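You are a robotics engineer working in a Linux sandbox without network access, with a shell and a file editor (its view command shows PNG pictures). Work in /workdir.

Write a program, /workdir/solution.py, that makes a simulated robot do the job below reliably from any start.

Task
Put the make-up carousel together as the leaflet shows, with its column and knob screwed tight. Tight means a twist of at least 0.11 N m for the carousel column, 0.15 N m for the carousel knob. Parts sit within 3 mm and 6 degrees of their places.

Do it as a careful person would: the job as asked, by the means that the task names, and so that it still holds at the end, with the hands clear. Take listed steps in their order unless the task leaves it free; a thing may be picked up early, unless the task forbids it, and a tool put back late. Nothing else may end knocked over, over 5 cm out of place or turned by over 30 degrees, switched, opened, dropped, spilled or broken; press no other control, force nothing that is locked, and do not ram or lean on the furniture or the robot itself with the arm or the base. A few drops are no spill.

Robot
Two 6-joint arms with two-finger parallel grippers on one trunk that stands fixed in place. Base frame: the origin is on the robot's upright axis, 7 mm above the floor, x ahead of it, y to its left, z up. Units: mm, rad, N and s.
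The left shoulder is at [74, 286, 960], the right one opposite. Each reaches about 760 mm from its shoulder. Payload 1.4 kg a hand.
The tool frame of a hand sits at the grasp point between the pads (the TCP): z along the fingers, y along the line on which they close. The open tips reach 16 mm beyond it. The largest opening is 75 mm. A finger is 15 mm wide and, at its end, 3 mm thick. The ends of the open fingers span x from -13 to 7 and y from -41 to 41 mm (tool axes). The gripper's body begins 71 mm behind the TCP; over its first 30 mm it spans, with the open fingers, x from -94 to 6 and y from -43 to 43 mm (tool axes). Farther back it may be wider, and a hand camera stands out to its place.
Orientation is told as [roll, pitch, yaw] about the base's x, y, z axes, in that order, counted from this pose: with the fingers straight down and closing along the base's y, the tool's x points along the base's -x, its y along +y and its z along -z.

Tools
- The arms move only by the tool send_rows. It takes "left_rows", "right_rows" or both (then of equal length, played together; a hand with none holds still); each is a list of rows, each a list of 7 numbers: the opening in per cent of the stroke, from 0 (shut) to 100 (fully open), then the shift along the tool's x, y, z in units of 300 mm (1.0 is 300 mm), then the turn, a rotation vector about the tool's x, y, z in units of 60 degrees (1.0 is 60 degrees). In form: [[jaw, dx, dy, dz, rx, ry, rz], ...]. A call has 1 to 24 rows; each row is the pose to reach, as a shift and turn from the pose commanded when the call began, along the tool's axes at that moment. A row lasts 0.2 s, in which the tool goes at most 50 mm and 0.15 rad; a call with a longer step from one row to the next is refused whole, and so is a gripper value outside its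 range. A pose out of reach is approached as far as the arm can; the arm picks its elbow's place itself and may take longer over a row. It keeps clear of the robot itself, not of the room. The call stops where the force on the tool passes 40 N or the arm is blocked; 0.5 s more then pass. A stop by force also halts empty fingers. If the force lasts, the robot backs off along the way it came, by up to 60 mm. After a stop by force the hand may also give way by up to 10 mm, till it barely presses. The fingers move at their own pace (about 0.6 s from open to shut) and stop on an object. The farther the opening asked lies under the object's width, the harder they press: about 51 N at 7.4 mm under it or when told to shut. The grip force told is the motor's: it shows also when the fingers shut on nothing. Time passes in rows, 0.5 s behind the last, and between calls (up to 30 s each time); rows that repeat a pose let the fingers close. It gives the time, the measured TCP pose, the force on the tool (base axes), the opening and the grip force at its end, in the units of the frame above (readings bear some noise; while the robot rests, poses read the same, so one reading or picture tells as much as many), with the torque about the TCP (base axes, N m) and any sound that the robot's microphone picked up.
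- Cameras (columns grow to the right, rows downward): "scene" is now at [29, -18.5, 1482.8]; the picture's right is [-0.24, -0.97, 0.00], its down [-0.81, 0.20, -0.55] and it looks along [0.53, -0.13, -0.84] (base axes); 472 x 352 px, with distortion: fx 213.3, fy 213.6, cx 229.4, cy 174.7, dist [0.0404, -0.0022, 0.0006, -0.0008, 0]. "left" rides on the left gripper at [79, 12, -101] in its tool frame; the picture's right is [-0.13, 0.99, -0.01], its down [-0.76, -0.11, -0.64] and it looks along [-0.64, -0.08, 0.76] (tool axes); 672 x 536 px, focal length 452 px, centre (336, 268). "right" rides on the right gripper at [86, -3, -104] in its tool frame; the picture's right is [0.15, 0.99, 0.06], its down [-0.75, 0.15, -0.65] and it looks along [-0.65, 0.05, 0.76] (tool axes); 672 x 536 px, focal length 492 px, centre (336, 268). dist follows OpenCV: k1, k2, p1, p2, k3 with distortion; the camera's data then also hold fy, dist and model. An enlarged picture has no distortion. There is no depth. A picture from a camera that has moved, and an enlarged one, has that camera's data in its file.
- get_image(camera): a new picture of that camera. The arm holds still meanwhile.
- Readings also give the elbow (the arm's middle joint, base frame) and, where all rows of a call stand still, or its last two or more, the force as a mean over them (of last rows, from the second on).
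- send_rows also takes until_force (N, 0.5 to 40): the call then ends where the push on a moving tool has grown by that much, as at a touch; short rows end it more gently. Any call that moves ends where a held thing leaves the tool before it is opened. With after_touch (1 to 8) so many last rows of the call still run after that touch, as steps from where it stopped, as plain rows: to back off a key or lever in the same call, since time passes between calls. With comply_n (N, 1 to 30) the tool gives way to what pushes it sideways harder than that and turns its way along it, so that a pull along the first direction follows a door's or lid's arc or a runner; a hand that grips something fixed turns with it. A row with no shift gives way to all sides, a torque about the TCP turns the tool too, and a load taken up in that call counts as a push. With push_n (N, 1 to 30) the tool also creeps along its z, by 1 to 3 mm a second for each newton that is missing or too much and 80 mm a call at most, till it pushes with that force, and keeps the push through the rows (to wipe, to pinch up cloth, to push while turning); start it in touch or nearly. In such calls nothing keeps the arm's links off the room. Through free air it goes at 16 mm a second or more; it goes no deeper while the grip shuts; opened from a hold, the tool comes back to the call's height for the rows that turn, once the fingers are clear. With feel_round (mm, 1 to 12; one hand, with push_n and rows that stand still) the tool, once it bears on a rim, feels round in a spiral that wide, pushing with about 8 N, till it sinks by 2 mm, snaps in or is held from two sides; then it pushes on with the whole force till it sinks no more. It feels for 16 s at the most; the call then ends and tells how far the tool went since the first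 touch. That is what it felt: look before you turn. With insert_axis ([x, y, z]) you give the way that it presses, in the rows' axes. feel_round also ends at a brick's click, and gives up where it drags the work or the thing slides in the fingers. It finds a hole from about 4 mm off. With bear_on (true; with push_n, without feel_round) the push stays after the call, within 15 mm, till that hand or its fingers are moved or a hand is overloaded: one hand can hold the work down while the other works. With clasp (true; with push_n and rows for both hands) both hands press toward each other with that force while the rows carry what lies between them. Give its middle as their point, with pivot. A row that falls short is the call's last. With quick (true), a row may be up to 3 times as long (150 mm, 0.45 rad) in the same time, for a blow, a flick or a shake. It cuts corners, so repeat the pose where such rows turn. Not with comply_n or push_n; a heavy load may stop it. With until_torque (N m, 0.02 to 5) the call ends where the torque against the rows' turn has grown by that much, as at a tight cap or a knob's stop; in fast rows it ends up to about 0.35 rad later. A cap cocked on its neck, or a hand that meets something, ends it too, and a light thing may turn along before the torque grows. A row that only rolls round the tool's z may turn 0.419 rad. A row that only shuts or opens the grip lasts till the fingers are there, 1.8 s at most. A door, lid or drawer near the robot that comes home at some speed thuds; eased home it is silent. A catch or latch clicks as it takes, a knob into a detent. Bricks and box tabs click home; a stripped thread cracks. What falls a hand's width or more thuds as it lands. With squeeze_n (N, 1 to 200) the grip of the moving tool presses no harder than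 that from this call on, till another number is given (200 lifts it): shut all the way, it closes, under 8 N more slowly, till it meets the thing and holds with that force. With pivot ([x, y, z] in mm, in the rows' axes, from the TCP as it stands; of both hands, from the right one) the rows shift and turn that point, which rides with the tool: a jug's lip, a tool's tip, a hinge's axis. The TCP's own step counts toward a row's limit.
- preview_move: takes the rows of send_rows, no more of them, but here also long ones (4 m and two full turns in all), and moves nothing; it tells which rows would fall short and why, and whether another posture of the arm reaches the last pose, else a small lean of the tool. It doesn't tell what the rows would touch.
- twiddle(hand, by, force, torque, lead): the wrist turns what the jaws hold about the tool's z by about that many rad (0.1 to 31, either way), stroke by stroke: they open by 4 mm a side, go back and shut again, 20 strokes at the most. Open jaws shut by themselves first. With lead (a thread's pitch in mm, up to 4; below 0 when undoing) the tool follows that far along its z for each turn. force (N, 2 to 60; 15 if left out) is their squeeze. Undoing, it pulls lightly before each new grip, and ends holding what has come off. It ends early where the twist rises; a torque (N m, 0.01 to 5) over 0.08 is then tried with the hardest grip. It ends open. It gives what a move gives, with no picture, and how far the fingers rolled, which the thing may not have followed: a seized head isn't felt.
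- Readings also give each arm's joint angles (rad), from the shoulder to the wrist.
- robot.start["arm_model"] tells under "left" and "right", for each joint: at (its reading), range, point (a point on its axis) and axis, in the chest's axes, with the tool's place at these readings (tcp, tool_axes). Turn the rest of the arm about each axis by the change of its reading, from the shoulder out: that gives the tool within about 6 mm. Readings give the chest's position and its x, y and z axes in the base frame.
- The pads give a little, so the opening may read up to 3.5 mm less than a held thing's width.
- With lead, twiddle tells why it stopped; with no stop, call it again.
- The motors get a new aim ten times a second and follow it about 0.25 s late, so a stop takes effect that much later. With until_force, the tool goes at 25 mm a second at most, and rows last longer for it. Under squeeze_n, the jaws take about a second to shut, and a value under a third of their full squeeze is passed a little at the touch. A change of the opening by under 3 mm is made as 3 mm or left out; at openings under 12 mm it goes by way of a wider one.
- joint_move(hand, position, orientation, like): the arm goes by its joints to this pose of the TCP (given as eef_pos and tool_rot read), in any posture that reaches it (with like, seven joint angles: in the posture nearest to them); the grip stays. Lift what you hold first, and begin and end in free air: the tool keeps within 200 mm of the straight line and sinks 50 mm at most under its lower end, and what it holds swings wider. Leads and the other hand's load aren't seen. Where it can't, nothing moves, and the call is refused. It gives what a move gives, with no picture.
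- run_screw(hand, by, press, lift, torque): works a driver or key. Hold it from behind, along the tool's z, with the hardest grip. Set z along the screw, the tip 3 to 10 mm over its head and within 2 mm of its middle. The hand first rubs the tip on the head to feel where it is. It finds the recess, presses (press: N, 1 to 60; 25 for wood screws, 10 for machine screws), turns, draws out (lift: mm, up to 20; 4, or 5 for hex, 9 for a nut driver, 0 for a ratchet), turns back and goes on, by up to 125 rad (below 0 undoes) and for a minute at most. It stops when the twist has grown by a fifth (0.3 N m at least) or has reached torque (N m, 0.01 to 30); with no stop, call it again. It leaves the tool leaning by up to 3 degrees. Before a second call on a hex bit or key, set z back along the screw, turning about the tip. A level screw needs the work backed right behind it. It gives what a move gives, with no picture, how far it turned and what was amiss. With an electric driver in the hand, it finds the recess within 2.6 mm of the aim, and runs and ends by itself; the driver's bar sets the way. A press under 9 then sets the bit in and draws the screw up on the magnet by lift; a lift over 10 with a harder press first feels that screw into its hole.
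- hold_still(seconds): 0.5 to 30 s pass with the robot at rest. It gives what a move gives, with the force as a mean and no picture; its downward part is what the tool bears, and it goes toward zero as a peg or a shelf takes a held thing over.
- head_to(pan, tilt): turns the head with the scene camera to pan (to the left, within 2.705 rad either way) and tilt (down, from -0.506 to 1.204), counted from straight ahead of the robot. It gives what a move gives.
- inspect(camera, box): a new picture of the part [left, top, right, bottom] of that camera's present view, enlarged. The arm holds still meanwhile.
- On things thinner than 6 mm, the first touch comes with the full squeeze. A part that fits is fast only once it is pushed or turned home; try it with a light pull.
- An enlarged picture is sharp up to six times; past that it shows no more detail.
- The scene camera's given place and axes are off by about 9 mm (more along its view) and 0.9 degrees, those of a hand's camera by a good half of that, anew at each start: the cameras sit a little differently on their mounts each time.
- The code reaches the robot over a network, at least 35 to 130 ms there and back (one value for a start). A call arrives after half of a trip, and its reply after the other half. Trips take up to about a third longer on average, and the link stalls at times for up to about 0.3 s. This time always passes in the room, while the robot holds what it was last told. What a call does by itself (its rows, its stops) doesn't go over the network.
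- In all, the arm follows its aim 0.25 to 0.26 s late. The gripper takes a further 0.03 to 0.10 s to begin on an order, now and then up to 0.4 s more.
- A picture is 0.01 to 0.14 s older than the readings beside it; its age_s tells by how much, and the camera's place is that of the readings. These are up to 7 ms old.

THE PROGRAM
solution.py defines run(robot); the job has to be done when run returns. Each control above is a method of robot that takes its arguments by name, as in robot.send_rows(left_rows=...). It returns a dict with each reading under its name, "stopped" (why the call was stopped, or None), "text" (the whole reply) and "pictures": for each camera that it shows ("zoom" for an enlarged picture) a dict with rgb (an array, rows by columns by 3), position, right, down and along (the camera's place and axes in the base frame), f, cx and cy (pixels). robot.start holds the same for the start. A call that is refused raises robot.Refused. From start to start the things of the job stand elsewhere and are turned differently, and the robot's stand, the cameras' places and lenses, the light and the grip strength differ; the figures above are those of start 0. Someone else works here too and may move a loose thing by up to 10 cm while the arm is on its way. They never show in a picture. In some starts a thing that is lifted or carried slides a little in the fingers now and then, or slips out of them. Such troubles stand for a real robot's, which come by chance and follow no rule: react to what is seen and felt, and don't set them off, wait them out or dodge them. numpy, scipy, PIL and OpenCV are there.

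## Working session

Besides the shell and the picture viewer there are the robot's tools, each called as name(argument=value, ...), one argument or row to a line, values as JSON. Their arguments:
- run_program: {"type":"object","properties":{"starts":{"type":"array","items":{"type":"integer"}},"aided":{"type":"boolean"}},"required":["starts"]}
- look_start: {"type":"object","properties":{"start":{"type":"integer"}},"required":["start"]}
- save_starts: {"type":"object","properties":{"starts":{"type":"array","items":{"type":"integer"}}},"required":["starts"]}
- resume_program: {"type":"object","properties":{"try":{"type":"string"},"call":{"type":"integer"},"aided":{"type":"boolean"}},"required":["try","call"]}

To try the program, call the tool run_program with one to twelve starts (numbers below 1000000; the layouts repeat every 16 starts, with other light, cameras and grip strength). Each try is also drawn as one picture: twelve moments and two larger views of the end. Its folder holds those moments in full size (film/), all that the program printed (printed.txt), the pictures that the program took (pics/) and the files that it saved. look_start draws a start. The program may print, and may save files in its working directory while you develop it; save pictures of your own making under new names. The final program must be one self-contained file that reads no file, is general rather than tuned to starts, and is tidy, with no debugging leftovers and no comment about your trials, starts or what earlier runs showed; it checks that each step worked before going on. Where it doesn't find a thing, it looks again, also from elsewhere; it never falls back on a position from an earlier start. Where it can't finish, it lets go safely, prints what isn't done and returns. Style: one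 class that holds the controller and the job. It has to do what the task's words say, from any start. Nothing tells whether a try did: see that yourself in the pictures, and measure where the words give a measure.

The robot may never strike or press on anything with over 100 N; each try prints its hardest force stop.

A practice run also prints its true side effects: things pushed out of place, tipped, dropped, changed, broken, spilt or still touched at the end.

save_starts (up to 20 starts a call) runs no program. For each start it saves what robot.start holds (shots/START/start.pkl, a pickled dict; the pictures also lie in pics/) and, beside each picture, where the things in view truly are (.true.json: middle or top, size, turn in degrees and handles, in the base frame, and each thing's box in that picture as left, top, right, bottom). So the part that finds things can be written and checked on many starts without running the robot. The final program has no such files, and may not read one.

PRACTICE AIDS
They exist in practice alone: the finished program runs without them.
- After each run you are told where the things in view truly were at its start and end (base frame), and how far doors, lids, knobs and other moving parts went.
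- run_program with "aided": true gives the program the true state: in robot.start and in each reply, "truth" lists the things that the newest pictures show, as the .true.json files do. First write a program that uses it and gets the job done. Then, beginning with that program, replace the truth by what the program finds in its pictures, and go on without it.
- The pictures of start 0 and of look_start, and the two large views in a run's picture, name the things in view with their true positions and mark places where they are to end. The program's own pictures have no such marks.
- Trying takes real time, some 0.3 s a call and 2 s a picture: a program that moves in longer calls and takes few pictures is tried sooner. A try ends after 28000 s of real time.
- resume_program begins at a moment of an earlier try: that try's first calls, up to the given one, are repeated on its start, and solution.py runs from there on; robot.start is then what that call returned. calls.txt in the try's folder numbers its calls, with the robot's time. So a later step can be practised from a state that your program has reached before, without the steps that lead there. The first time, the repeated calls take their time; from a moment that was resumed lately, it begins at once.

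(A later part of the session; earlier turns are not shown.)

View /workdir/runs/032_start75/film.png

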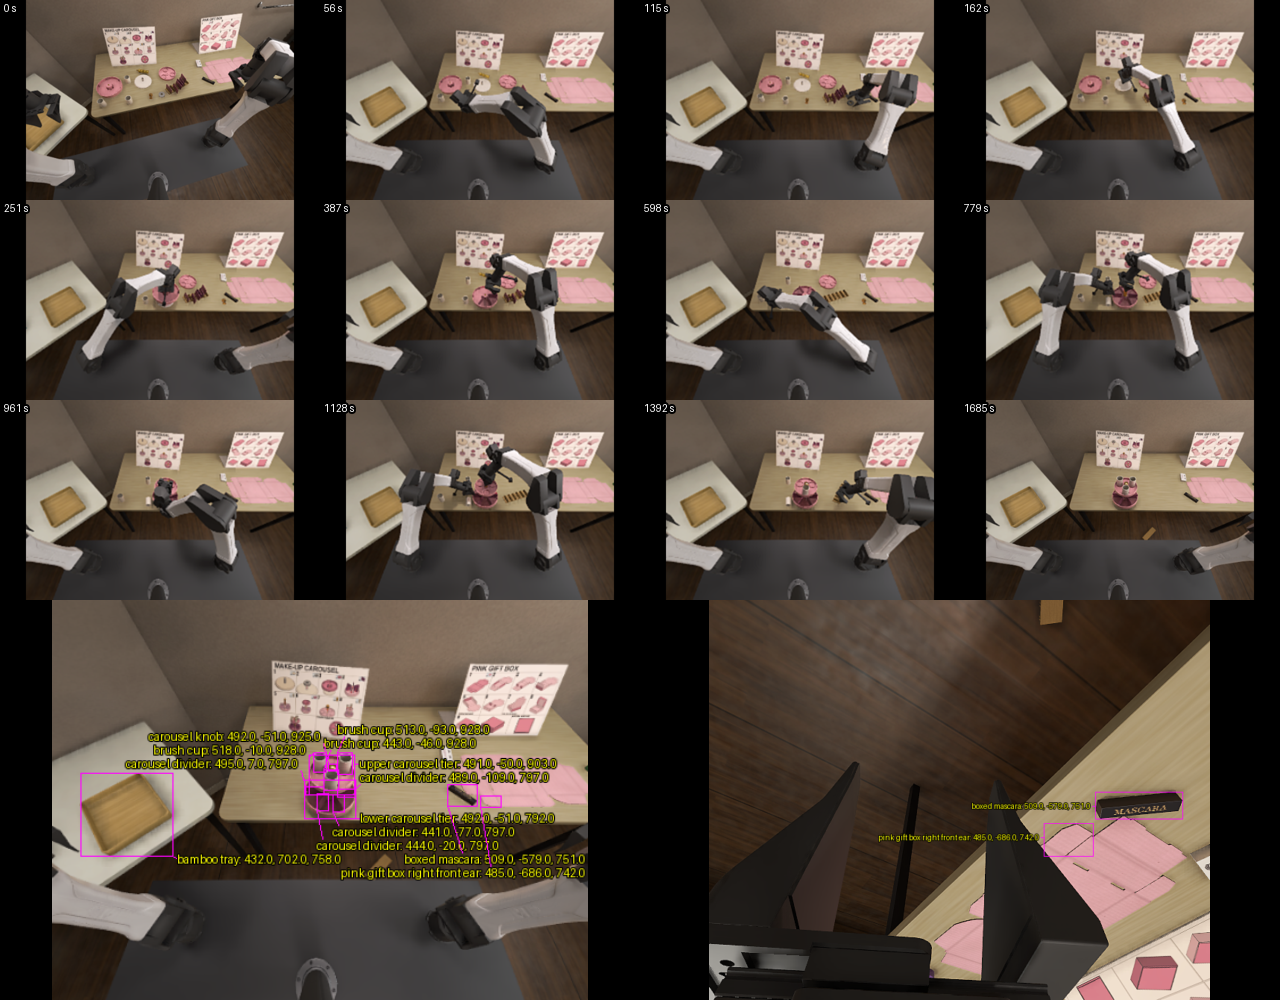

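```bash
cd /workdir && cat src/d_motion.py
```

```text
    # ------------------------------------------------------------ planning

    def other(self, arm):
        return self.arms[arm is self.arms[0]]

    def held(self, arm):
        return next((part for part in self.known() if part.arm is arm), None)

    def scaled(self, poses):
        """Poses within a part of scale 1, for the parts' true size."""
        out = poses.copy()
        out[..., :3, 3] *= self.scale
        return out

    def joints_at(self, arm, poses):
        """Roughly what the joints would read with the hand at poses in the world."""
        base, twist = self.floor()[0] @ arm.base, self.state[arm.base_slot]
        plain = joints_for(base, poses)
        change = joints_for(base @ motion(twist), poses) - plain
        change *= ELBOW_SLACK / np.maximum(abs(change[..., 2:3]), ELBOW_SLACK)
        errors = self.state[arm.error_slot][:JOINT_ERRORS.size].reshape(6, -1) * JOINT_ERRORS
        return plain + change - errors[:, 0] + (twist[5], 0, 0, 0, 0, 0)

    def reading_for(self, arm, pose):
        """The tool pose that the motors would tell with the hand at a pose in the world."""
        read = joint_frames(arm.base, self.joints_at(arm, pose).clip(JOINT_LOW, JOINT_HIGH))[-1]
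        for _ in range(6):
            joints = joints_for(arm.base, read).clip(JOINT_LOW, JOINT_HIGH)
            twists = error_twists(joint_frames(arm.base, joints), joints, arm.directions)
            there = Record(**{**vars(arm), "read": read, "joints": joints, "twists": twists})
            read = read @ inverse(self.hand(there)) @ pose
        return read

    def gaps(self, arm, balls, ignored=()):
        """How far each of an arm's balls is from all else, up to some centimetres."""
        points, radii = balls[..., :3].reshape(-1, 3), balls[..., 3].ravel()
        foreign = np.hypot(on_map(self.free_room, points),
                           np.maximum(points[:, 2] - FOREIGN_HEIGHT, 0))
        distance = np.min([points[:, 2], foreign, length(points[:, :2]) - TRUNK_RADIUS], 0)
        for part in self.known():
            if part.arm is not arm and part not in ignored:
                reach = np.hypot(part.shape.radius, part.shape.height / 2) + 45
                near = length(points - self.middle(part)) < reach + radii
                distance[near] = np.minimum(distance[near], self.distance(part, points[near]))
        if self.other(arm) not in ignored:
            others = self.robot_balls(self.other(arm))
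            others = np.r_[others[:56:7], others[others[:, 3] > 8]]
            low, high = others[:, :3].min(0) - 130, others[:, :3].max(0) + 130
            near = ((points > low) & (points < high)).all(1)
            apart = (cdist(points[near], others[:, :3]) - others[:, 3]).min(1) - ARMS_APART
            distance[near] = np.minimum(distance[near], apart)
        return (distance - radii).reshape(balls.shape[:-1])

    def moving_balls(self, arm, opening):
        """Balls round a hand, with more to spare away from its tips, in tool axes."""
        balls = hand_balls(opening, arm.mount[:3, 3])
        balls[:, 3] += np.clip(-balls[:, 2] / 20, 0, 3)
        return balls

    def balls_at(self, arm, poses, opening):
        """Balls round an arm and its hand, for hand poses in the world."""
        links = arm_balls(joint_frames(self.floor()[0] @ arm.base, self.joints_at(arm, poses)))
        return np.concatenate([move_balls(poses, self.moving_balls(arm, opening)), links], -2)

    def pose_costs(self, arm, poses, opening, ignored=()):
        """How awkward each hand pose is; infinite if it is impossible."""
        shape, poses = poses.shape[:-2], poses.reshape(-1, 4, 4)
        balls = self.moving_balls(arm, opening)
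        costs, room = np.full(len(poses), np.inf), joint_room(self.joints_at(arm, poses))
        above_table = (poses[:, 2, :3] @ balls[:, :3].T + poses[:, 2, 3:] > balls[:, 3]).all(1)
        good = np.flatnonzero((room > JOINT_SPARE) & above_table)
        for some in (good[first:first + 1000] for first in range(0, len(good), 1000)):
            body = self.balls_at(arm, poses[some], opening)
            gaps = self.gaps(arm, body, ignored)
            cost = (3 * np.maximum(0.3 - room[some], 0)
                    + 0.02 * length(np.maximum(np.minimum(2 * body[..., 3], 10) - gaps, 0)))
            costs[some] = np.where(gaps.min(1) > 0, cost, np.inf)
        # Each mishap makes it likelier that things are done another way.
        return costs.reshape(shape) + 0.2 * self.mishaps * self.random.random(shape)

    def approach_costs(self, arm, poses, opening, ignored=(), away=RISE * ABOVE):
        """The costs of hand poses with the way to them, at whose start the fingers are wide open."""
        costs = self.pose_costs(arm, poses, opening, ignored)
        for share, width in ((1, STROKE), (0.5, opening), (0.2, opening)):
            good = np.isfinite(costs)
            costs[good] = np.maximum(costs[good], self.pose_costs(
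                arm, backed_off(poses[good], share * away), width, ignored))
        return costs

    def grips(self, part, style):
        """The hand's poses on a part, in its frame, by way and by spin or roll; and the ways' costs."""
        ways = self.scaled(style.contacts)[:, None] @ style.rolls @ style.hands[:, None]
        balls = move_balls(ways, self.moving_balls(self.arms[0], self.opening_for(style)))
        gaps = self.scale * distance_to(part.shape, balls[..., :3].reshape(-1, 3) / self.scale)
        clear = (gaps.reshape(balls.shape[:-1]) > balls[..., 3]).all((2, 3))
        poses = style.spins[:, None] @ ways[clear][:, None]
        return Record(style=style, poses=poses.reshape(clear.sum(), -1, 4, 4),
                      costs=(style.costs * clear)[clear])

    def opening_for(self, style):
        return min(style.opening * self.scale, STROKE)

    def holding_costs(self, part, poses, hands):
        """How awkward it is to hold a part so; the way onto a stud has to be well in sight."""
        return lean_costs(hands) + sight_costs(hands) * (part.shape.colour == "gold") * (poses[..., 2, 3] > 40)

    def grip_costs(self, part, poses, grips):
        """The costs of grips on a part at some poses, by arm, pose, way and spin."""
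        hands = poses[:, None, None] @ grips.poses
        return grips.costs[:, None] + self.holding_costs(part, poses[:, None, None], hands) + [
            self.approach_costs(arm, hands, self.opening_for(grips.style), (part, self.other(arm)))
            for arm in self.arms]

    def clear_way(self, arm, pose):
        """Joint angles along a way to a hand pose that keeps arm and load clear; and how clear.

        A load is carried low and away from the table's rim.
        """
        if joint_room(self.joints_at(arm, pose)) < -JOINT_SPARE:
            raise RuntimeError(f"the {arm.name} arm doesn't reach that far")
        balls, load = self.moving_balls(arm, max(arm.opening, arm.jaw)), self.held(arm)
        if load:
            skin = np.r_[thinned(np.vstack(load.shape.pieces), 90), load.shape.inside[:20]]
            balls = np.r_[balls, np.c_[apply(load.pose, skin * self.scale), np.full(len(skin), 2)]]
        base = self.floor()[0] @ arm.base
        ends = np.array([arm.joints, joints_for(arm.base, self.reading_for(arm, pose))])
        errors = joints_for(base, np.array([self.hand(arm), pose])) - ends
        share = np.linspace(0, 1, 33)
        eased = share ** 2 * (3 - 2 * share)
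        blend = np.c_[1 - eased, eased]
        bumps = np.c_[4 * share * (1 - share), 12 * share * (1 - share) ** 4, 12 * share ** 4 * (1 - share)]
        best, detours = None, LOADED_DETOURS if load else EMPTY_DETOURS
        for effort in range(300):
            detour = (detours[effort] if effort < len(detours) else best.detour
                      + self.random.normal(0, 0.2, (3, 6)) * (self.random.random((3, 6)) < 0.25))
            way = (blend @ ends + bumps @ detour).clip(JOINT_LOW, JOINT_HIGH)
            frames = joint_frames(base, way + blend @ errors)
            gaps = self.gaps(arm, np.concatenate(
                [move_balls(frames[-1], balls), arm_balls(frames)], 1)).min(1)
            wanted = np.minimum(gaps[0] + 80 * share, max(gaps[-1], -8) + 80 * (1 - share))
            lack = np.maximum(np.minimum(wanted, 25) - gaps, 0)
            if load:
                inland = on_map(self.table_room, frames[-1][:, :3, 3])
                lack += 0.2 * np.maximum(min(inland[0], inland[-1], 80) - inland, 0)
            cost = length(lack) + 5 * np.linalg.norm(detour)
            if not best or cost < best.cost:
                best = Record(cost=cost, detour=detour, way=way, gaps=gaps, lack=lack.max(),
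                              clear=(gaps > np.minimum(wanted, 8) - 4).all())
            if best.lack < 2 + effort / 30 and best.clear:
                break
        if not best.clear:
            raise RuntimeError(f"the {arm.name} arm has no clear way")
        return best.way, best.gaps

    # ------------------------------------------------------------ moving

    def play(self, arm, poses, **options):
        """Send the tool through poses, given as its motors would read them."""
        way = [arm.aim]
        for pose in (within_reach(arm.base, pose) for pose in poses):
            step = inverse(way[-1]) @ pose
            rows = max(length(step[:3, 3]) / 48, length(turn_vector(step)) / 0.145)
            way += list(straight(way[-1], pose, int(rows) + 1))
        for first in range(1, len(way), 24):
            some = np.array(way[first:first + 24])
            steps = inverse(arm.aim) @ some
            rows = np.c_[np.full(len(some), min(100 * arm.jaw / STROKE, 100)),
                         steps[:, :3, 3] / 300, turn_vector(steps) / (60 * DEG)]
            self.note(self.robot.send_rows(**{arm.name + "_rows": rows.tolist()}, **options))
            arm.aim = arm.read if self.reply["stopped"] else some[-1]
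            # Fingers that slide round a fitted part are told as having lost it.
            if "held thing" in str(self.reply["stopped"]) and not self.held(arm):
                return
            if self.reply["stopped"]:
                raise RuntimeError(f"the {arm.name} arm was stopped: {self.reply['stopped']}")
            if "out of reach" in self.reply["text"] or length((arm.aim - arm.read)[:3, 3]) > 90:
                self.stay(arm)
                raise RuntimeError(f"the {arm.name} arm fell short")

    def stay(self, arm):
        """Make the pose that an arm has got to its aim."""
        arm.aim = arm.read
        position, orientation, like = (self.reply[f"{arm.name}_{reading}"]
                                       for reading in ("eef_pos", "tool_rot", "joint angles"))
        with contextlib.suppress(self.robot.Refused):
            self.note(self.robot.joint_move(hand=arm.name, position=position,
                                            orientation=orientation, like=like))

    def relax(self, arm):
        self.play(arm, straight(arm.aim, arm.read, 2))

    def set_jaw(self, arm, opening, squeeze=200):
        arm.jaw = opening
        self.play(arm, [arm.aim], squeeze_n=squeeze)

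    def travel(self, arm, pose):
        """Take the hand to a pose by a clear way, slowly at its ends and close to things."""
        way, gaps = self.clear_way(arm, pose)
        if self.held(arm):
            way += joints_for(arm.base, arm.aim) - arm.joints
        poses = joint_frames(arm.base, way)[-1]
        steps = inverse(poses[:-1]) @ poses[1:]
        sizes = np.maximum(length(steps[:, :3, 3]) / 44, length(turn_vector(steps)) / 0.135)
        rows = np.r_[0, np.cumsum(sizes / np.clip(np.minimum(gaps[:-1], gaps[1:]) / 50, 0.3, 1))]
        count = np.arange(1, int(rows[-1]) + 4)
        done = np.cumsum(np.minimum(count, count[::-1]).clip(None, 3))
        joints = np.transpose([np.interp(done / done[-1] * rows[-1], rows, each) for each in way.T])
        self.play(arm, joint_frames(arm.base, joints)[-1])

    def move(self, arm, pose, pace=15):
        """Go straight to a pose, by pace mm a row, allowing for the lag that the arm has now."""
        goal = self.reading_for(arm, pose) @ inverse(arm.read) @ arm.aim
        self.play(arm, straight(arm.aim, goal, int(length((goal - arm.aim)[:3, 3]) / pace) + 1))

    def nudge(self, arm, *steps):
        """Shift the hand's aim slowly by one step after the other."""
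        way = [arm.aim]
        for step in steps:
            way += list(straight(way[-1], shift(*step) @ way[-1], int(length(step) / 2.5) + 1))
        self.play(arm, way[1:])

    def wiggle(self, arm, radius):
        """Circle the hand's aim outward to a radius and back to where it was."""
        share = np.arange(1, 25) / 24
        radii, angles = radius * np.sin(np.pi * share), 6 * np.pi * share
        self.play(arm, shift(radii * np.cos(angles), radii * np.sin(angles)) @ arm.aim)

    def settle(self, arm, pose, tolerance=1.0, point=None):
        """Nudge the hand till a point that goes with it (the TCP if none) is in place, or it sticks."""
        local = np.r_[0, 0, 0, 1] if point is None else inverse(pose) @ np.r_[point, 1]
        lag = arm.aim - arm.read
        for _ in range(10):
            hand = self.hand(arm)
            miss = (pose - hand)[:3] @ local
            if length((arm.aim - arm.read - lag)[:3, 3]) > 10:
                break
            if length(turn_vector(inverse(pose) @ hand)) > 0.016:
                self.move(arm, pose, 3)
            elif length(miss * (1, 1, 0.4)) > tolerance:
                self.play(arm, [shift(*miss * np.clip(length(miss) / 5, 0.55, 0.9)) @ arm.aim])
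            else:
                break

    def park(self, arm):
        pose = (self.floor()[0] @ shift(170, 560 * arm.side, 1000)
                @ turn("z", 65 * DEG * arm.side) @ TOOL_DOWN)
        if length((pose - self.hand(arm))[:3, 3]) > 40:
            self.travel(arm, pose)
```

```bash
cd /workdir && cat tools/lg.sh; tools/lg.sh 032 75 983 1110 | cut -c1-200 | head -120
```

```text
#!/bin/sh
# lg.sh run start from to [exclude]
awk -v a=$3 -v b=$4 '$1>=a && $1<=b' /workdir/runs/$1_start$2/log.txt | grep -v -E "${5:-xxxx}" | sed -E 's/^ *([0-9]+) +[0-9]+ +/\1 /; s/  +/ /g; s/\[ /[/g; s/\[2,2,.*\]//; s/RuntimeError//' | cut -c1-130
983 look H low65 div59 div69 upp74 kno77 cup50 cup79 cup69 hol53
983 CHECKPOINT screw ('knob',) True cpu 63
983 lay_on cup
983 take cup #3
983 tow cup
983 reach_for right cup [-10. 1.2 36.6] 74
985 look r 0.3 low57 div66 div46 div45 cup!41 cup69
986 look H cup50(2.9,0d)
991 settled 3 [1.1 0.5 0.4] 0.6d lag [-3. 2. -2.] room 0.38
992 look r 0.4 low52 cup!36 hol47
993 look H 
995 settled 1 [-0.9 -0.1 0.1] 0.3d lag [-1. 2. -2.] room 0.38
997 jaw 24.3 12.9
1001 survey
1008 look H low65 div60 div70 upp75 kno77 cup60(17.9,37d) cup79 cup69 hol!15
1008 pick cup view #2
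1008 reach_for right cup [-6.7 0. 54.1] 60.00
1010 look r 1.0 foo44 low52 div69 div50 div67 cup!31 cup62(1.6,3d) cup68 hol!10
1011 look H cup75(1.7,0d)
1013 settled 0 [-0.4 0.7 1.1] 0.2d lag [-2. 2. -3.] room 0.44
1014 look r 0.9 foo!40 low55 div58 cup!19 cup75 hol!14
1015 look H cup71(1.3,0d)
1017 settled 1 [7.9 1. 13. ] 2.5d lag [-19. 4. -29.] room 0.42
1017 RAISE ("the fingers don't get to the cup")
1017 PRINT Trouble: the fingers don't get to the cup.
1017 recover
1017 withdraw right
1020 survey
1027 look H low65 div61 div71 upp75 kno78 cup71(6.9,0d) cup79(1.7,9d) cup69 hol!31
1027 lay_on cup
1027 take cup #3
1027 pick cup view #2
1027 reach_for left cup [-3.1 5.5 54.5] 60.00
1029 look l 1.2 low47 div59 div55 div46 col62 cup59 cup54
1031 settled 0 [0.7 0.6 1. ] 0.5d lag [0. -2. -3.] room 0.57
1032 look l 0.7 div61 div43 cup55
1033 settled 0 [1. -1. 0.6] 0.2d lag [-1. -2. -3.] room 0.55
1034 jaw 41.0 6.4
1035 lift [-2.2 -0.3 -5.9]
1036 lift [1. 0.1 1.9]
1037 lift [-1.2 -0.3 -2.1]
1038 look l 0.5 div61 div68 cup*53 cup57
1039 look H cup*73
1039 bring_over cup #3 37.30
1040 insert cup
1041 look l 1.6 upp63 kno62 cup!39 cup*51
1042 look H cup*69 upp64
1044 settled 1 [-0.2 -0.3 -1. ] 0.4d lag [0. -2. 4.] room 0.64
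1045 look l 0.7 upp61 kno58 cup!28 cup*48
1046 look H cup*75 upp63
1052 settled 5 [-0.3 -0. 0.3] 0.5d lag [2. -1. 5.] room 0.67
1055 lowered 9.8 True [-0.2 0.1 8.6 -0.1 0.5] [1. -0. 3.]
1056 lowered 3.3 True [-0.4 0.4 2.6 0.1 0.7] [1. -0. 4.]
1056 lowered 3.3 True [-0.4 0.4 2.6 0.1 0.7] [1. -0. 4.]
1056 lowered 3.3 True [-0.4 0.4 2.6 0.1 0.7] [1. -0. 4.]
1057 lowered 2.5 True [0.5 0. 1.2 -0. 0.5] [1. -0. 3.]
1057 lowered 2.5 True [0.5 0. 1.2 -0. 0.5] [1. -0. 3.]
1057 offset insert [0.5 0. 1.2 -0. 0.5 0.3]
1057 let_go cup [442.7 -46.6 155.4] [1,1,3,0.04,0.04,0.04] upper tier
1062 look l 0.7 upp66 kno59 cup!36 cup70
1062 check_seat cup left 0
1062 offset sits [-0.2 0.9 0. 0.1 0.2 0. ]
1062 CHECKPOINT lay_on ('cup',) True cpu 73
1062 lay_on cup
1062 take cup #2
1062 tow cup
1063 reach_for right cup [-9.7 -1.8 57.5] 60
1065 look r 0.3 low53 div62 cup!39 cup68 hol!13
1066 look H cup77(1.3,0d)
1068 settled 0 [0.3 0.6 0.4] 0.3d lag [-2. 2. -2.] room 0.34
1069 look r 0.3 foo47 low52 cup!32 hol!12
1070 look H cup82
1074 settled 3 [-0. -0. 0.] 0.8d lag [-0. 1. -1.] room 0.35
1076 jaw 22.7 13.6
1080 survey
1087 look H low67 div63 div72 div59 upp73 kno75 cup57(20.5,3d) cup84 cup69 hol!8
1087 pick cup view #2
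1087 reach_for right cup [-9.4 0. 50.2] 59.95
1089 look r 1.6 cup59(11.7,1d) hol!7
1093 settled 2 [0.8 -0.4 -0.7] 0.2d lag [-2. 2. -1.] room 0.36
1094 look r 0.1 cup56 hol!5
1100 settled 5 [1.5 -0.1 2.5] 0.9d lag [-10. 4. -15.] room 0.36
1101 jaw 45.4 6.5
1102 lift [-0.4 0.2 -7.7]
1103 lift [-10.1 3.3 -11.2]
1104 lift [-5.1 0.2 -5.4]
1105 look r 0.0 cup*51(2.2,4d) hol!7
1106 look H cup*57(2.8,2d)
1106 bring_over cup #2 37.30
1108 insert cup
1109 look r 0.5 upp70 kno44 cup*53(16.1,8d) cup!25
1110 look H cup*!26 upp67
```

```bash
cd /workdir && cat src/e_handling.py
```

```text
    # ------------------------------------------------------------ getting to know the scene

    def loose(self):
        return [part for part in self.known() if not (part.arm or part.fitted or part is self.holder)]

    def survey(self):
        """Clear the view of the table, check the loose parts and search for lost ones."""
        for arm in self.arms:
            self.park(arm)
        view = self.overview = self.table_view()
        self.look(view)
        self.find_carousel(view)
        self.forget_missing(view)
        self.map_table(view)
        self.find_all(view)
        self.find_holder(view)
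        self.map_table(view)

    def viewpoints(self, arm, point, distance=250):
        """The hand poses, in free air, from which its camera looks at a point."""
        yaw, tilt, roll = np.multiply(grid(range(0, 360, 15), range(-45, 20, 15), (-25, 0, 25)), DEG)
        poses = (shift(*point) @ turn("z", yaw) @ turn("x", roll) @ TOOL_DOWN @ turn("y", -tilt)
                 @ shift(*-arm.mount[:3] @ (0, 0, distance, 1)))
        return poses[np.isfinite(self.approach_costs(arm, poses, STROKE, away=-40 * ABOVE))]

    def calibrate(self, arm):
        """Learn an arm's errors from pictures of its fingers, and of the parts in many postures."""
        points = sorted((self.middle(part) for part in self.known() if part.kind != "divider"),
                        key=lambda point: length(point[:2] - arm.base[:2, 3]))
        poses = np.vstack([self.viewpoints(arm, point, 280) for point in points[:5]])
        elbows = self.joints_at(arm, poses)[:, 2]
        poses = poses[elbows >= min(np.median(elbows), 0.9)]
        joints = self.joints_at(arm, poses) * (2, 1, 1, 1, 1.5, 0.7)
        novelty = 9 - length(joints - joints.mean(0))
        for opening in (STROKE * share for share in (0.15, 0.5, 1, 1, 1, 1)):
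            chosen = novelty.argmax()
            novelty = np.minimum(novelty, length(joints - joints[chosen]))
            changed, arm.jaw = arm.jaw != opening, opening
            self.travel(arm, poses[chosen])
            view = self.hand_view(arm)
            if changed:
                self.observe_fingers(view)
            self.look(view)
        self.park(arm)

    def reach_to(self, points):
        """How far points lie from each arm's upright axis."""
        return np.array([length(points[..., :2] - arm.base[:2, 3]) for arm in self.arms])

    def nearest_arm(self, part):
        return self.arms[self.reach_to(self.middle(part)).argmin()]

    def room_beside(self, part, points):
        """How far spots on the table lie from a part."""
        middle = self.middle(part)
        if self.where(part)[2, 2] > 0.7 and len(part.shape.tubes):
            return length(points[:, :2] - middle[:2]) - part.shape.radius * self.scale
        return self.distance(part, points * (1, 1, 0) + middle * UP)

    def choose_spot(self):
        """Choose where to build: on the table, near both arms, with few parts in the way."""
        x, y = grid(np.arange(370, 600, 8), np.arange(-240, 200, 8))
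        spots = np.c_[x, y, 0 * x]
        radius = self.lower.shape.radius * self.scale
        reach = self.reach_to(spots)
        cost = (reach[1] + 0.6 * reach[0] + 2 * np.maximum(reach.max(0) - 560, 0)
                + 30 * np.maximum(radius - 12 - on_map(self.table_room, spots), 0)
                + 30 * np.maximum(radius + 15 - on_map(self.free_room, spots), 0))
        for part in self.known():
            if part is not self.foot:
                overlap = np.maximum(radius + 15 - self.room_beside(part, spots), 0)
                cost += 30 * overlap if part.kind in ("holder", "divider") else 25 * (overlap > 0)
        return spots[cost.argmin()]

    def room_for(self, part, spots, ignored=()):
        """How much bare table would be left round a part at each of the spots."""
        room = np.min([on_map(self.table_room, spots), on_map(self.free_room, spots),
                       ball_gaps(np.c_[spots[:, :2], 0 * spots[:, :2]], self.reserved)]
                      + [self.room_beside(other, spots) for other in self.known()
                         if other not in (part, *ignored)], 0)
        return room - max(part.shape.radius, part.shape.height / 2) * self.scale

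    def free_spots(self, part):
        """A few bare spots that a part fits on: handy for either arm, and for both."""
        x, y = grid(np.arange(320, 700, 10), np.arange(-500, 500, 10))
        spots = np.c_[x, y, 0 * x]
        room = self.room_for(part, spots)
        cost = 2 * np.maximum(50 - room, 0) + 100 * np.maximum(12 - room, 0)
        reach = abs(self.reach_to(spots) - 400)
        return spots[[(cost + way).argmin() for way in (*reach, reach.max(0))]]

    # ------------------------------------------------------------ handling

    def resting_places(self, part):
        """Poses in which a part can be left on the table for a while."""
        rests = np.eye(4)[None]
        if part.shape.colour == "gold" or (part.kind == "cup" and self.where(part)[2, 2] < 0.7):
            rests = np.r_[self.rest_poses(part, usual=part.kind != "cup")[::4], rests]
        return (shift(*self.free_spots(part).T)[:, None] @ rests).reshape(-1, 4, 4)

    def grips_here(self, part):
        """The grips of the first style that gets at a part where it is, and their costs."""
        for rank, style in enumerate(STYLES[part.kind]):
            grips = self.grips(part, style)
            costs = self.grip_costs(part, self.where(part)[None], grips)[:, 0] + 8 * rank
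            if np.isfinite(costs.min()):
                break
        return grips, costs

    def take(self, part, goals):
        """Get hold of a part so that it can be set at one of the goals.

        A part out of reach is dragged nearer. Where no grip serves both ends, the
        part is first set down on the table in a handier way; a divider, which
        wouldn't stand there, is passed to the other hand.
        """
        for _ in range(7):
            if not part.arm:
                self.fetch(part, goals)
            elif np.isfinite(self.placings(part, goals)[1].min()):
                return
            elif part.kind == "divider":
                self.hand_over(part, goals)
            else:
                self.set_down(part, self.resting_places(part))
        raise RuntimeError(f"no grip brings the {part.kind} to its place")

    def fetch(self, part, goals):
        """Pick a part up for one of the goals, or else move it so that this can be done."""
        if part.doubted:
            self.examine(part)
        grips, here = self.grips_here(part)
        if np.isinf(here.min()):
            return self.tow(part)
        onward = there = self.grip_costs(part, goals, grips).min((1, 3))
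        if part.kind == "divider":
            return self.pick(part, grips, here + np.minimum(there, 9)[..., None])
        rests = self.resting_places(part)
        between = self.grip_costs(part, rests, grips).min(3)
        for _ in range(3):
            ahead = (between + onward[:, None]).min((0, 2)) + REGRASP_COST
            onward = np.minimum(there, (between + ahead[:, None]).min(1))
        costs = (between + here.min(2)[:, None]).min((0, 2)) + ahead
        if (here.min(2) + there).min() < costs.min():
            return self.pick(part, grips, here + there[..., None])
        if np.isinf(costs.min()):
            return self.tow(part)
        self.pick(part, grips, here + between[:, costs.argmin(), :, None])
        return self.set_down(part, rests[[costs.argmin()]])

    def views_of(self, part, arm):
        """Views of a part: from the head, then from a hand's camera on ever new sides."""
        yield self.head_view(self.middle(part))
        poses = self.viewpoints(arm, self.middle(part))
        eyes, novelty = (poses @ arm.mount)[:, :3, 3], np.inf
        for _ in range(min(3, len(poses))):
            novelty = np.minimum(novelty, length(eyes - (self.hand(arm) @ arm.mount)[:3, 3]))
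            arm.jaw = STROKE
            self.travel(arm, poses[(novelty + eyes[:, 2]).argmax()])
            yield self.hand_view(arm)
        self.park(arm)
        yield self.head_view(self.middle(part))

    def examine(self, part):
        """Look from several sides at a part whose pose is in doubt."""
        arm = self.nearest_arm(part)
        self.park(self.other(arm))
        seen = []
        for view in self.views_of(part, arm):
            self.look(view)
            seen.append(part.seen)
            if part.seen and part.kind == "divider":
                self.observe_top(view, part)
        part.marked, part.doubted = True, False
        if seen.count(True) <= seen.count(False):
            self.lose(part)
            self.search(part.kind)
            raise RuntimeError(f"the {part.kind} isn't as it seemed")

    def towing_hand(self, part, step, ignored):
        """The best arm, hand pose and opening for dragging or pushing a part by a step, if any."""
        middle, pose = self.middle(part), self.where(part)
        frame = pose @ turn("z", np.arctan2(step[1], step[0]) - heading(pose))
        rear = ((middle - apply(pose, np.vstack(part.shape.pieces) * self.scale)) @ unit(step)).max()
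        holds = [(apply(frame, self.scale * np.array([point]))[0], opening)
                 for *point, opening in TOWS.get(part.kind, ())]
        holds.append((np.r_[middle[:2], max(0.7 * middle[2], 9)] - (rear + 14) * unit(step), 0))
        yaw, tilt, roll = np.multiply(grid(range(-40, 41, 10), np.r_[0:30:10, 30:71:2],
                                           range(-105, 106, 15)), DEG)
        plans = []
        for arm, (point, opening) in itertools.product(self.arms, holds):
            x, y = middle[:2] - arm.base[:2, 3]
            hands = (shift(*point) @ turn("z", np.arctan2(y, x) + yaw) @ TOOL_DOWN @ turn("y", -tilt)
                     @ turn("z", roll) @ shift(z=-11.5))
            askew = (hands[:, :3, 1] @ pose[:3, 2]) ** 2 + hands[:, 2, 1] ** 2
            costs = self.approach_costs(arm, hands, opening, (self.other(arm), *ignored)) + askew
            good = np.isfinite(costs)
            for share in (0.3, 0.6, 1):
                costs[good] += 0.3 * self.pose_costs(arm, shift(*share * step) @ hands[good], opening,
                                                     (self.other(arm), part, *ignored))
            plans.append((costs.min() + 3 * (point is holds[-1][0]), arm, hands[costs.argmin()], opening))
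        best = min(plans, key=lambda plan: plan[0])
        return best[1:] if np.isfinite(best[0]) else None

    def plan_tow(self, part):
        """A step that brings a part nearer or into the open; its lane, and the hand that does it."""
        middle = self.middle(part)
        steps = (spins(24)[:, None] @ shift([45, 70, 95]))[..., :3, 3].reshape(-1, 3)
        handy = [other for other in self.movable(part) if self.reach_to(self.middle(other)).min() < 570]
        now, cleared = (sum(3 * np.maximum(10 - self.room_for(part, middle + share * steps, ignored), 0)
                            for share in (0.5, 1)) for ignored in ((), handy))
        costs = (np.maximum(self.reach_to(middle + steps).min(0), 450) + np.minimum(now, cleared + 55)
                 + 0.3 * np.maximum(60 - self.room_for(part, middle + steps, handy), 0))
        for k in np.argsort(costs)[:16]:
            lane = np.c_[middle + np.outer((0.5, 1), steps[k]), [part.shape.radius * self.scale + 15] * 2]
            lane = lane[:2 * (now[k] > cleared[k] + 55)]
            plan = self.towing_hand(part, steps[k], self.standing_in(lane, part))
            if plan:
                return steps[k], lane, *plan
        raise RuntimeError(f"the {part.kind} is out of reach")

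    def tow(self, part):
        step, lane, arm, hand, opening = self.plan_tow(part)
        grip = inverse(self.where(part)) @ hand
        self.clear_ground(lane, part)
        self.park(self.other(arm))
        self.reach_for(arm, part, grip, opening)
        self.nudge(arm, -8 * UP)
        self.set_jaw(arm, 0, 12)
        self.move(arm, shift(*step) @ self.hand(arm), 5)
        self.put(part, shift(*step) @ self.where(part), 2 * NUDGED)
        self.back_off(arm, opening)
        self.survey()
        if part.pose is None:
            raise RuntimeError(f"the {part.kind} was lost from sight")

    def pick(self, part, grips, costs):
        """Pick a part up with the cheapest arm and grip."""
        side, way, spin = np.unravel_index(costs.argmin(), costs.shape)
        arm, style, grip = self.arms[side], grips.style, grips.poses[way, spin]
        square = grips.poses[way, spin - spin % len(style.rolls)]
        self.park(self.other(arm))
        part.doubted = part.kind == "divider" or self.mishaps > 1
        self.reach_for(arm, part, grip, self.opening_for(style))
        if spin % len(style.rolls):
            self.swing_up(arm, part, grip @ inverse(square))
        self.close_on(arm, part, square, style)
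        hand = self.hand(arm)
        for height, pace in ((8, 3), (20, 4), (RISE, 12)):
            self.move(arm, shift(z=height) @ hand, pace)
        self.check_hold(part)
        if part.kind == "divider" and style is not OVER_TOP[0]:
            self.present(part)

    def swing_up(self, arm, part, change):
        """Raise a leaning divider about its far edge, till it is in line with the fingers round it."""
        before = self.middle(part)
        self.put(part, self.where(part) @ change, SLIPPED, arm=arm, frame=self.hand(arm))
        self.set_jaw(arm, 0, 2)
        self.nudge(arm, 2.4 * (before - self.middle(part)))

    def reach_for(self, arm, part, grip, opening, away=RISE * ABOVE):
        """Bring the open fingers round a part, watching it on the way."""
        planned = self.where(part)
        arm.jaw = STROKE
        self.travel(arm, backed_off(planned @ grip, away))
        for share in (0.45, 0):
            self.look(self.hand_view(arm))
            self.confirm(part)
            if length((self.where(part) - planned)[:3, 3]) > 15:
                raise RuntimeError(f"the {part.kind} has moved")
            if share:
                self.set_jaw(arm, opening)
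            pose = backed_off(self.where(part) @ grip, share * away)
            self.move(arm, pose, 10)
            self.settle(arm, pose, 0.8 if part.kind == "divider" else 1.5)
        if length((pose - self.hand(arm))[:3, 3]) > 8:
            raise RuntimeError(f"the fingers don't get to the {part.kind}")

    def close_on(self, arm, part, grip, style):
        """Shut the fingers on a part, which centres it between them."""
        if style is EDGE_TO_EDGE:
            self.nudge(arm, -7 * UP)
        # Shutting slowly spares the holder a jolt, which would topple the other dividers.
        if part.kind == "divider":
            self.set_jaw(arm, 0, 2)
        self.set_jaw(arm, 0, style.squeeze)
        width = style.width * self.scale
        if not 0.85 * width - 1.6 < arm.opening < 1.1 * width + 3:
            raise RuntimeError(f"the fingers missed the {part.kind}")
        hand, pose = self.hand(arm), self.where(part)
        closing, centre = (pose @ grip)[:3, [1, 3]].T
        across = hand[:3, 1] * (hand[:3, 1] @ (hand[:3, 3] - centre))
        self.put(part, shift(*across) @ swing(closing, hand[:3, 1], centre) @ pose,
                 (0.7, 0.25, 0.7, 0.015, 0.03, 0.01), arm=arm, frame=hand, kept=(1, 0, 1, 0, 1, 0))
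        part.style, part.doubted = style, False

    def still_held(self, part):
        return part.arm.opening > 0.5 * part.style.width - 0.6

    def check_hold(self, part, carrier=None, slip=0.1):
        """See that a part still sits in the fingers, and how; and how it stands to its carrier."""
        if not self.still_held(part):
            raise RuntimeError(f"the {part.kind} slipped out of the fingers")
        self.loosen(part, slip * SLIPPED, self.hand(part.arm))
        self.look(self.hand_view(part.arm))
        part_seen, carrier_seen = part.seen, carrier and carrier.seen
        self.look(self.head_view(self.middle(part)), [part, carrier] if carrier else [part])
        if carrier and carrier.seen is False and not carrier_seen:
            raise RuntimeError(f"the {carrier.kind} isn't where it should be")
        if carrier and {part_seen, part.seen} - {None} == {False} and part.kind != "divider":
            raise RuntimeError(f"the {part.kind} has shifted in the fingers")

    def poses_in_air(self, part, *points):
        """Poses of a part, turned every way, with its middle at one of the points."""
        turns = np.tile(np.eye(4), (1500, 1, 1))
        turns[:, :3, :3] = Rotation.from_quat(self.random.normal(size=(1500, 4))).as_matrix()
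        return (shift(*np.transpose(points))[:, None] @ turns
                @ shift(z=-part.shape.height / 2)).reshape(-1, 4, 4)

    def present(self, part):
        """Turn a held divider's face to the head camera, to see how it sits in the fingers."""
        arm, eye = part.arm, self.locate_camera(self.overview)[0][:3, 3]
        point = np.array([420, 230 * arm.side, 170])
        poses = self.poses_in_air(part, point)
        hands = poses @ inverse(part.pose)
        costs = (self.pose_costs(arm, hands, arm.opening)
                 + 0.5 * length(turn_vector(inverse(self.hand(arm)) @ hands)))
        balls = self.moving_balls(arm, arm.opening)
        for k in np.flatnonzero(np.isfinite(costs)):
            hidden = hidden_by_balls(move_balls(hands[k], balls), apply(poses[k], part.shape.inside), eye)
            costs[k] += 8 * hidden.mean() - 5 * min(abs(poses[k, :3, 1] @ unit(eye - point)), 0.7)
        self.travel(arm, hands[costs.argmin()])
        self.loosen(part, SLIPPED, self.hand(arm))
        view = self.head_view(point)
        if self.observe(view, part):
            self.observe_top(view, part)

    def plan_hand_over(self, part, goals):
        """Where to hold a divider out, and the grip and style in which the other hand takes it."""
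        giver, taker = part.arm, self.other(part.arm)
        holding = move_balls(inverse(part.pose), self.moving_balls(giver, self.opening_for(part.style)))

        def apart(grip, opening):
            return ball_gaps(move_balls(grip, self.moving_balls(taker, opening)), holding).min()

        options, plans = [], []
        for style in (*OVER_TOP[:2], OVER_SIDE):
            grips = self.grips(part, style)
            there = self.grip_costs(part, goals, grips)[int(taker.side < 0)].min((0, 2))
            for way, spin in np.ndindex(grips.poses.shape[:2]):
                grip = grips.poses[way, spin]
                gap = min(apart(grip, self.opening_for(style)),
                          apart(backed_off(grip, RISE * ALONG), STROKE) - ARMS_APART)
                # A grip that doesn't serve the goals should leave the top free for the next.
                if gap > 3:
                    options.append((min(there[way], 9 + grip[2, 3] / 20) + 10 / gap, grip, style))
        poses = self.poses_in_air(part, (400, 0, 230), (400, -90, 230), (400, 90, 230))
        giving = self.approach_costs(giver, poses @ inverse(part.pose), STROKE, (taker,), RISE * ALONG)
        poses, giving = poses[np.isfinite(giving)], giving[np.isfinite(giving)]
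        for cost, grip, style in sorted(options, key=lambda option: option[0])[:30]:
            costs = giving + self.approach_costs(taker, poses @ grip, STROKE, (giver, part), RISE * ALONG)
            if np.isfinite(costs.min()):
                plans.append((cost + costs.min(), poses[costs.argmin()], grip, style))
        if not plans:
            raise RuntimeError("the divider can't be passed to the other hand")
        return min(plans, key=lambda plan: plan[0])[1:]

    def hand_over(self, part, goals):
        giver, taker, opening = part.arm, self.other(part.arm), self.opening_for(part.style)
        pose, grip, style = self.plan_hand_over(part, goals)
        self.travel(giver, pose @ inverse(part.pose))
        self.reach_for(taker, part, grip, self.opening_for(style), RISE * ALONG)
        self.close_on(taker, part, grip, style)
        self.back_off(giver, opening, RISE * ALONG)
        self.park(giver)
        self.present(part)

    def placings(self, part, goals):
        """All poses that put a held part at one of the goals, and how awkward each is."""
        goals = (goals[:, None] @ part.style.spins).reshape(-1, 4, 4)
        hands = shift(z=3) @ goals @ inverse(part.pose)
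        return goals, self.holding_costs(part, goals, hands) + self.approach_costs(
            part.arm, hands, self.opening_for(part.style), away=(RISE - 6) * ABOVE)

    def bring_over(self, part, goals, height):
        """Carry a held part to above the handiest of the goals; gives that goal."""
        goals, costs = self.placings(part, goals)
        if np.isinf(costs.min()):
            raise RuntimeError(f"the {part.kind} can't be put in place as it is held")
        self.travel(part.arm, shift(z=height) @ goals[costs.argmin()] @ inverse(part.pose))
        return goals[costs.argmin()]

    def steer(self, part, pose, tolerance=None, pace=10):
        """Move a held part to a pose; with a tolerance, till its origin is that near."""
        self.move(part.arm, pose @ inverse(part.pose), pace)
        if tolerance:
            self.settle(part.arm, pose @ inverse(part.pose), tolerance, pose[:3, 3])

    def back_off(self, arm, opening, away=(RISE - 5) * ABOVE):
        """Stop pushing, open the fingers so far and draw them away."""
        self.relax(arm)
        self.set_jaw(arm, opening)
        self.move(arm, backed_off(self.hand(arm), away), 10)

    def let_go(self, part, pose, spreads, parent=None):
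        """Take the hand from a part that is to stay at about this pose, and look at it."""
        arm = part.arm
        self.put(part, pose, spreads, parent)
        self.back_off(arm, self.opening_for(part.style))
        self.set_jaw(arm, STROKE)
        self.look(self.hand_view(arm))

    def set_down(self, part, goals):
        """Set a held part on the table, at one of the goals."""
        goal = self.bring_over(part, goals, RISE)
        self.check_hold(part)
        self.steer(part, shift(z=8) @ goal, 3)
        self.steer(part, shift(z=-8) @ goal, pace=3)
        pose = shift(*(self.where(part) - goal)[:2, 3]) @ goal
        self.let_go(part, pose, (2, 2, 0.1, 0.003, 0.003, 0.03))

    def set_aside(self, part):
        """Move a part to a bare spot, resting as it does now."""
        pose = shift(*-self.middle(part)[:2]) @ self.where(part)
        turns = spins(8 if pose[2, 2] < 0.7 or part.shape.fold > 1 else 1)
        goals = (shift(*self.free_spots(part).T)[:, None] @ turns @ pose).reshape(-1, 4, 4)
        self.take(part, goals)
        self.set_down(part, goals)

    def movable(self, but=None):
        """The parts that may be set aside when they are in the way."""
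        return [part for part in self.loose() if part.kind != "divider" and part is not but]

    def standing_in(self, balls, but=None):
        """The movable parts that stand in or under some balls."""
        return [part for part in self.movable(but)
                if len(balls) and (self.room_beside(part, balls[:, :3]) < balls[:, 3]).any()]

    def clear_ground(self, balls, but=None):
        """Set aside what stands in or under some balls."""
        for part in self.standing_in(balls, but):
            self.reserved = np.r_[self.reserved[:1], balls * (1, 1, 0, 1)]
            self.set_aside(part)
        self.reserved = self.reserved[:1]
```

```bash
cd /workdir && cat tools/ov.sh; tools/ov.sh 032 75 3 560 983 985 992 1008 1010 1014
```

```text
#!/bin/bash
# ov.sh run start cols width calls...   (tiles are width x 0.78 width)
python - "$@" <<'P'
import sys,cv2,numpy as np
r,s,c,w=sys.argv[1:5]; c=int(c); w=int(w); ims=[]
for n in sys.argv[5:]:
    i=cv2.resize(cv2.imread(f'/workdir/runs/{r}_start{s}/o{int(n):04d}.jpg'),(w,int(w*.78)),interpolation=cv2.INTER_AREA); cv2.putText(i,n,(4,16),0,.6,(255,255,0),2); ims.append(i)
while len(ims)%c: ims.append(ims[0]*0)
cv2.imwrite('/workdir/tmp/a.png',np.vstack([np.hstack(ims[k:k+c]) for k in range(0,len(ims),c)]))
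P
```

View /workdir/tmp/a.png

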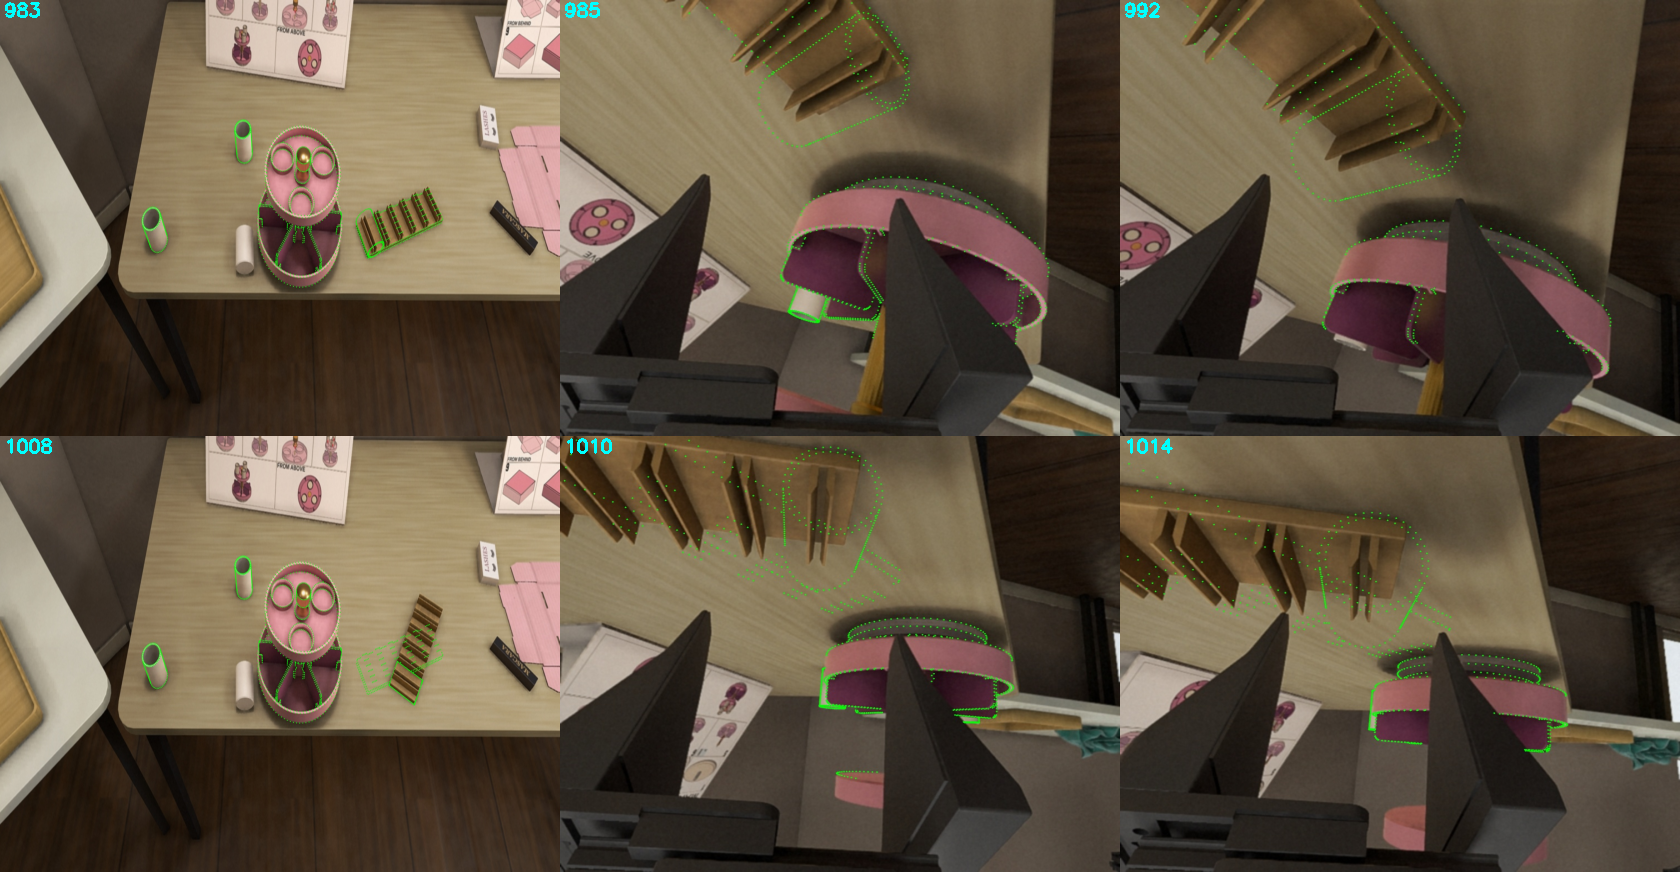

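```bash
cd /workdir && grep -n -E "cup!|cup[0-9]+\(|survey|CHECKPOINT|set_aside|brace|RAISE" runs/032_start75/log.txt | awk '$2<=983' | sed -E 's/^[0-9]+: *//; s/  +/ /g' | cut -c1-150 | tail -70
```

```text
1 1 survey
11 15 look l 13.0 rin70(4.2,0d) low60(6.0,0d) kno58(4.3,1d) cup73(5.7,0d)
13 20 look l 2.2 low61(5.9,0d) cup60(4.1,4d) cup78(4.9,0d) cup62(4.2,0d)
16 26 look l 5.2 foo64(7.9,0d) low53(6.9,0d) cup71(5.3,4d) cup53(5.1,0d)
18 30 look l 4.4 foo59(7.5,0d) div46(10.0,1d) div54(9.9,0d) div57(10.4,1d) div58(9.7,1d) div57(9.3,1d) div51(9.2,1d) col69(9.4,2d) upp63(8.3,0d) kno55
34 71 look r 2.8 foo66(1.9,0d) low62(2.0,0d) col56(2.5,0d) kno67(1.4,0d) cup67(1.3,0d) cup66(1.5,0d)
36 74 look r 0.3 low69 cup76(0.3,3d) cup69 cup68
40 87 survey
46 87 CHECKPOINT prepare () True cpu 8
46 87 set_aside ring
69 117 set_aside knob
118 174 CHECKPOINT place_foot () True cpu 12
164 226 CHECKPOINT lay_on ('ring',) True cpu 14
167 236 look l 4.0 low67(1.2,0d) col61 cup57(1.2,0d)
184 253 look l 1.4 low*61 cup59(2.9,1d)
199 268 look l 1.4 low72(1.3,0d) col58 upp55 cup53(1.5,2d)
199 268 CHECKPOINT lay_on ('lower tier',) True cpu 15
234 308 CHECKPOINT lay_on ('divider',) True cpu 18
256 330 look r 0.6 low68 div*75 div66 div65 div62 col56 upp64 cup71(0.1,4d) cup65
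275 348 CHECKPOINT lay_on ('divider',) True cpu 20
314 387 CHECKPOINT lay_on ('divider',) True cpu 22
359 432 CHECKPOINT lay_on ('divider',) True cpu 24
400 471 CHECKPOINT lay_on ('divider',) True cpu 26
442 512 CHECKPOINT lay_on ('divider',) True cpu 28
455 530 survey
462 535 look H low74 div68 div69 div78 div70 div60 div61 col67(11.4,16d) upp73 kno71 cup80 cup79 cup69(0.5,3d) hol53
480 561 survey
487 566 look H low74 div69 div68 div78 div69 div65 div60 col67(13.6,9d) upp73 kno72 cup79 cup78 cup69(0.1,2d) hol53
515 610 RAISE RuntimeError('the column has moved')
515 610 survey
604 708 CHECKPOINT lay_on ('column',) True cpu 41
607 715 look H low69 div64 div65 div77 div67 div59 div61 col61 cup!23 cup85
610 722 look l 0.7 low47 div61 div55 div65 div67 div74 col54 upp52 cup!14
613 725 look l 1.5 foo!29 low45 div61 div56 div70 col62 upp55 cup!27
617 734 look r 1.9 low74 div59 div57 col61 cup!29 cup68
683 852 look r 1.1 div56 div62 col66(1.3,0d) cup!22 cup52 cup73
683 852 survey
690 857 look H low72 div65 div65 div78 div74 div56 div62 col67 upp74 kno72 cup!17 cup79 cup70 hol53
690 857 CHECKPOINT screw ('column',) True cpu 49
727 899 CHECKPOINT lay_on ('upper tier',) True cpu 52
813 1011 CHECKPOINT lay_on ('knob',) True cpu 56
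976 1281 survey
983 1286 CHECKPOINT screw ('knob',) True cpu 63
```

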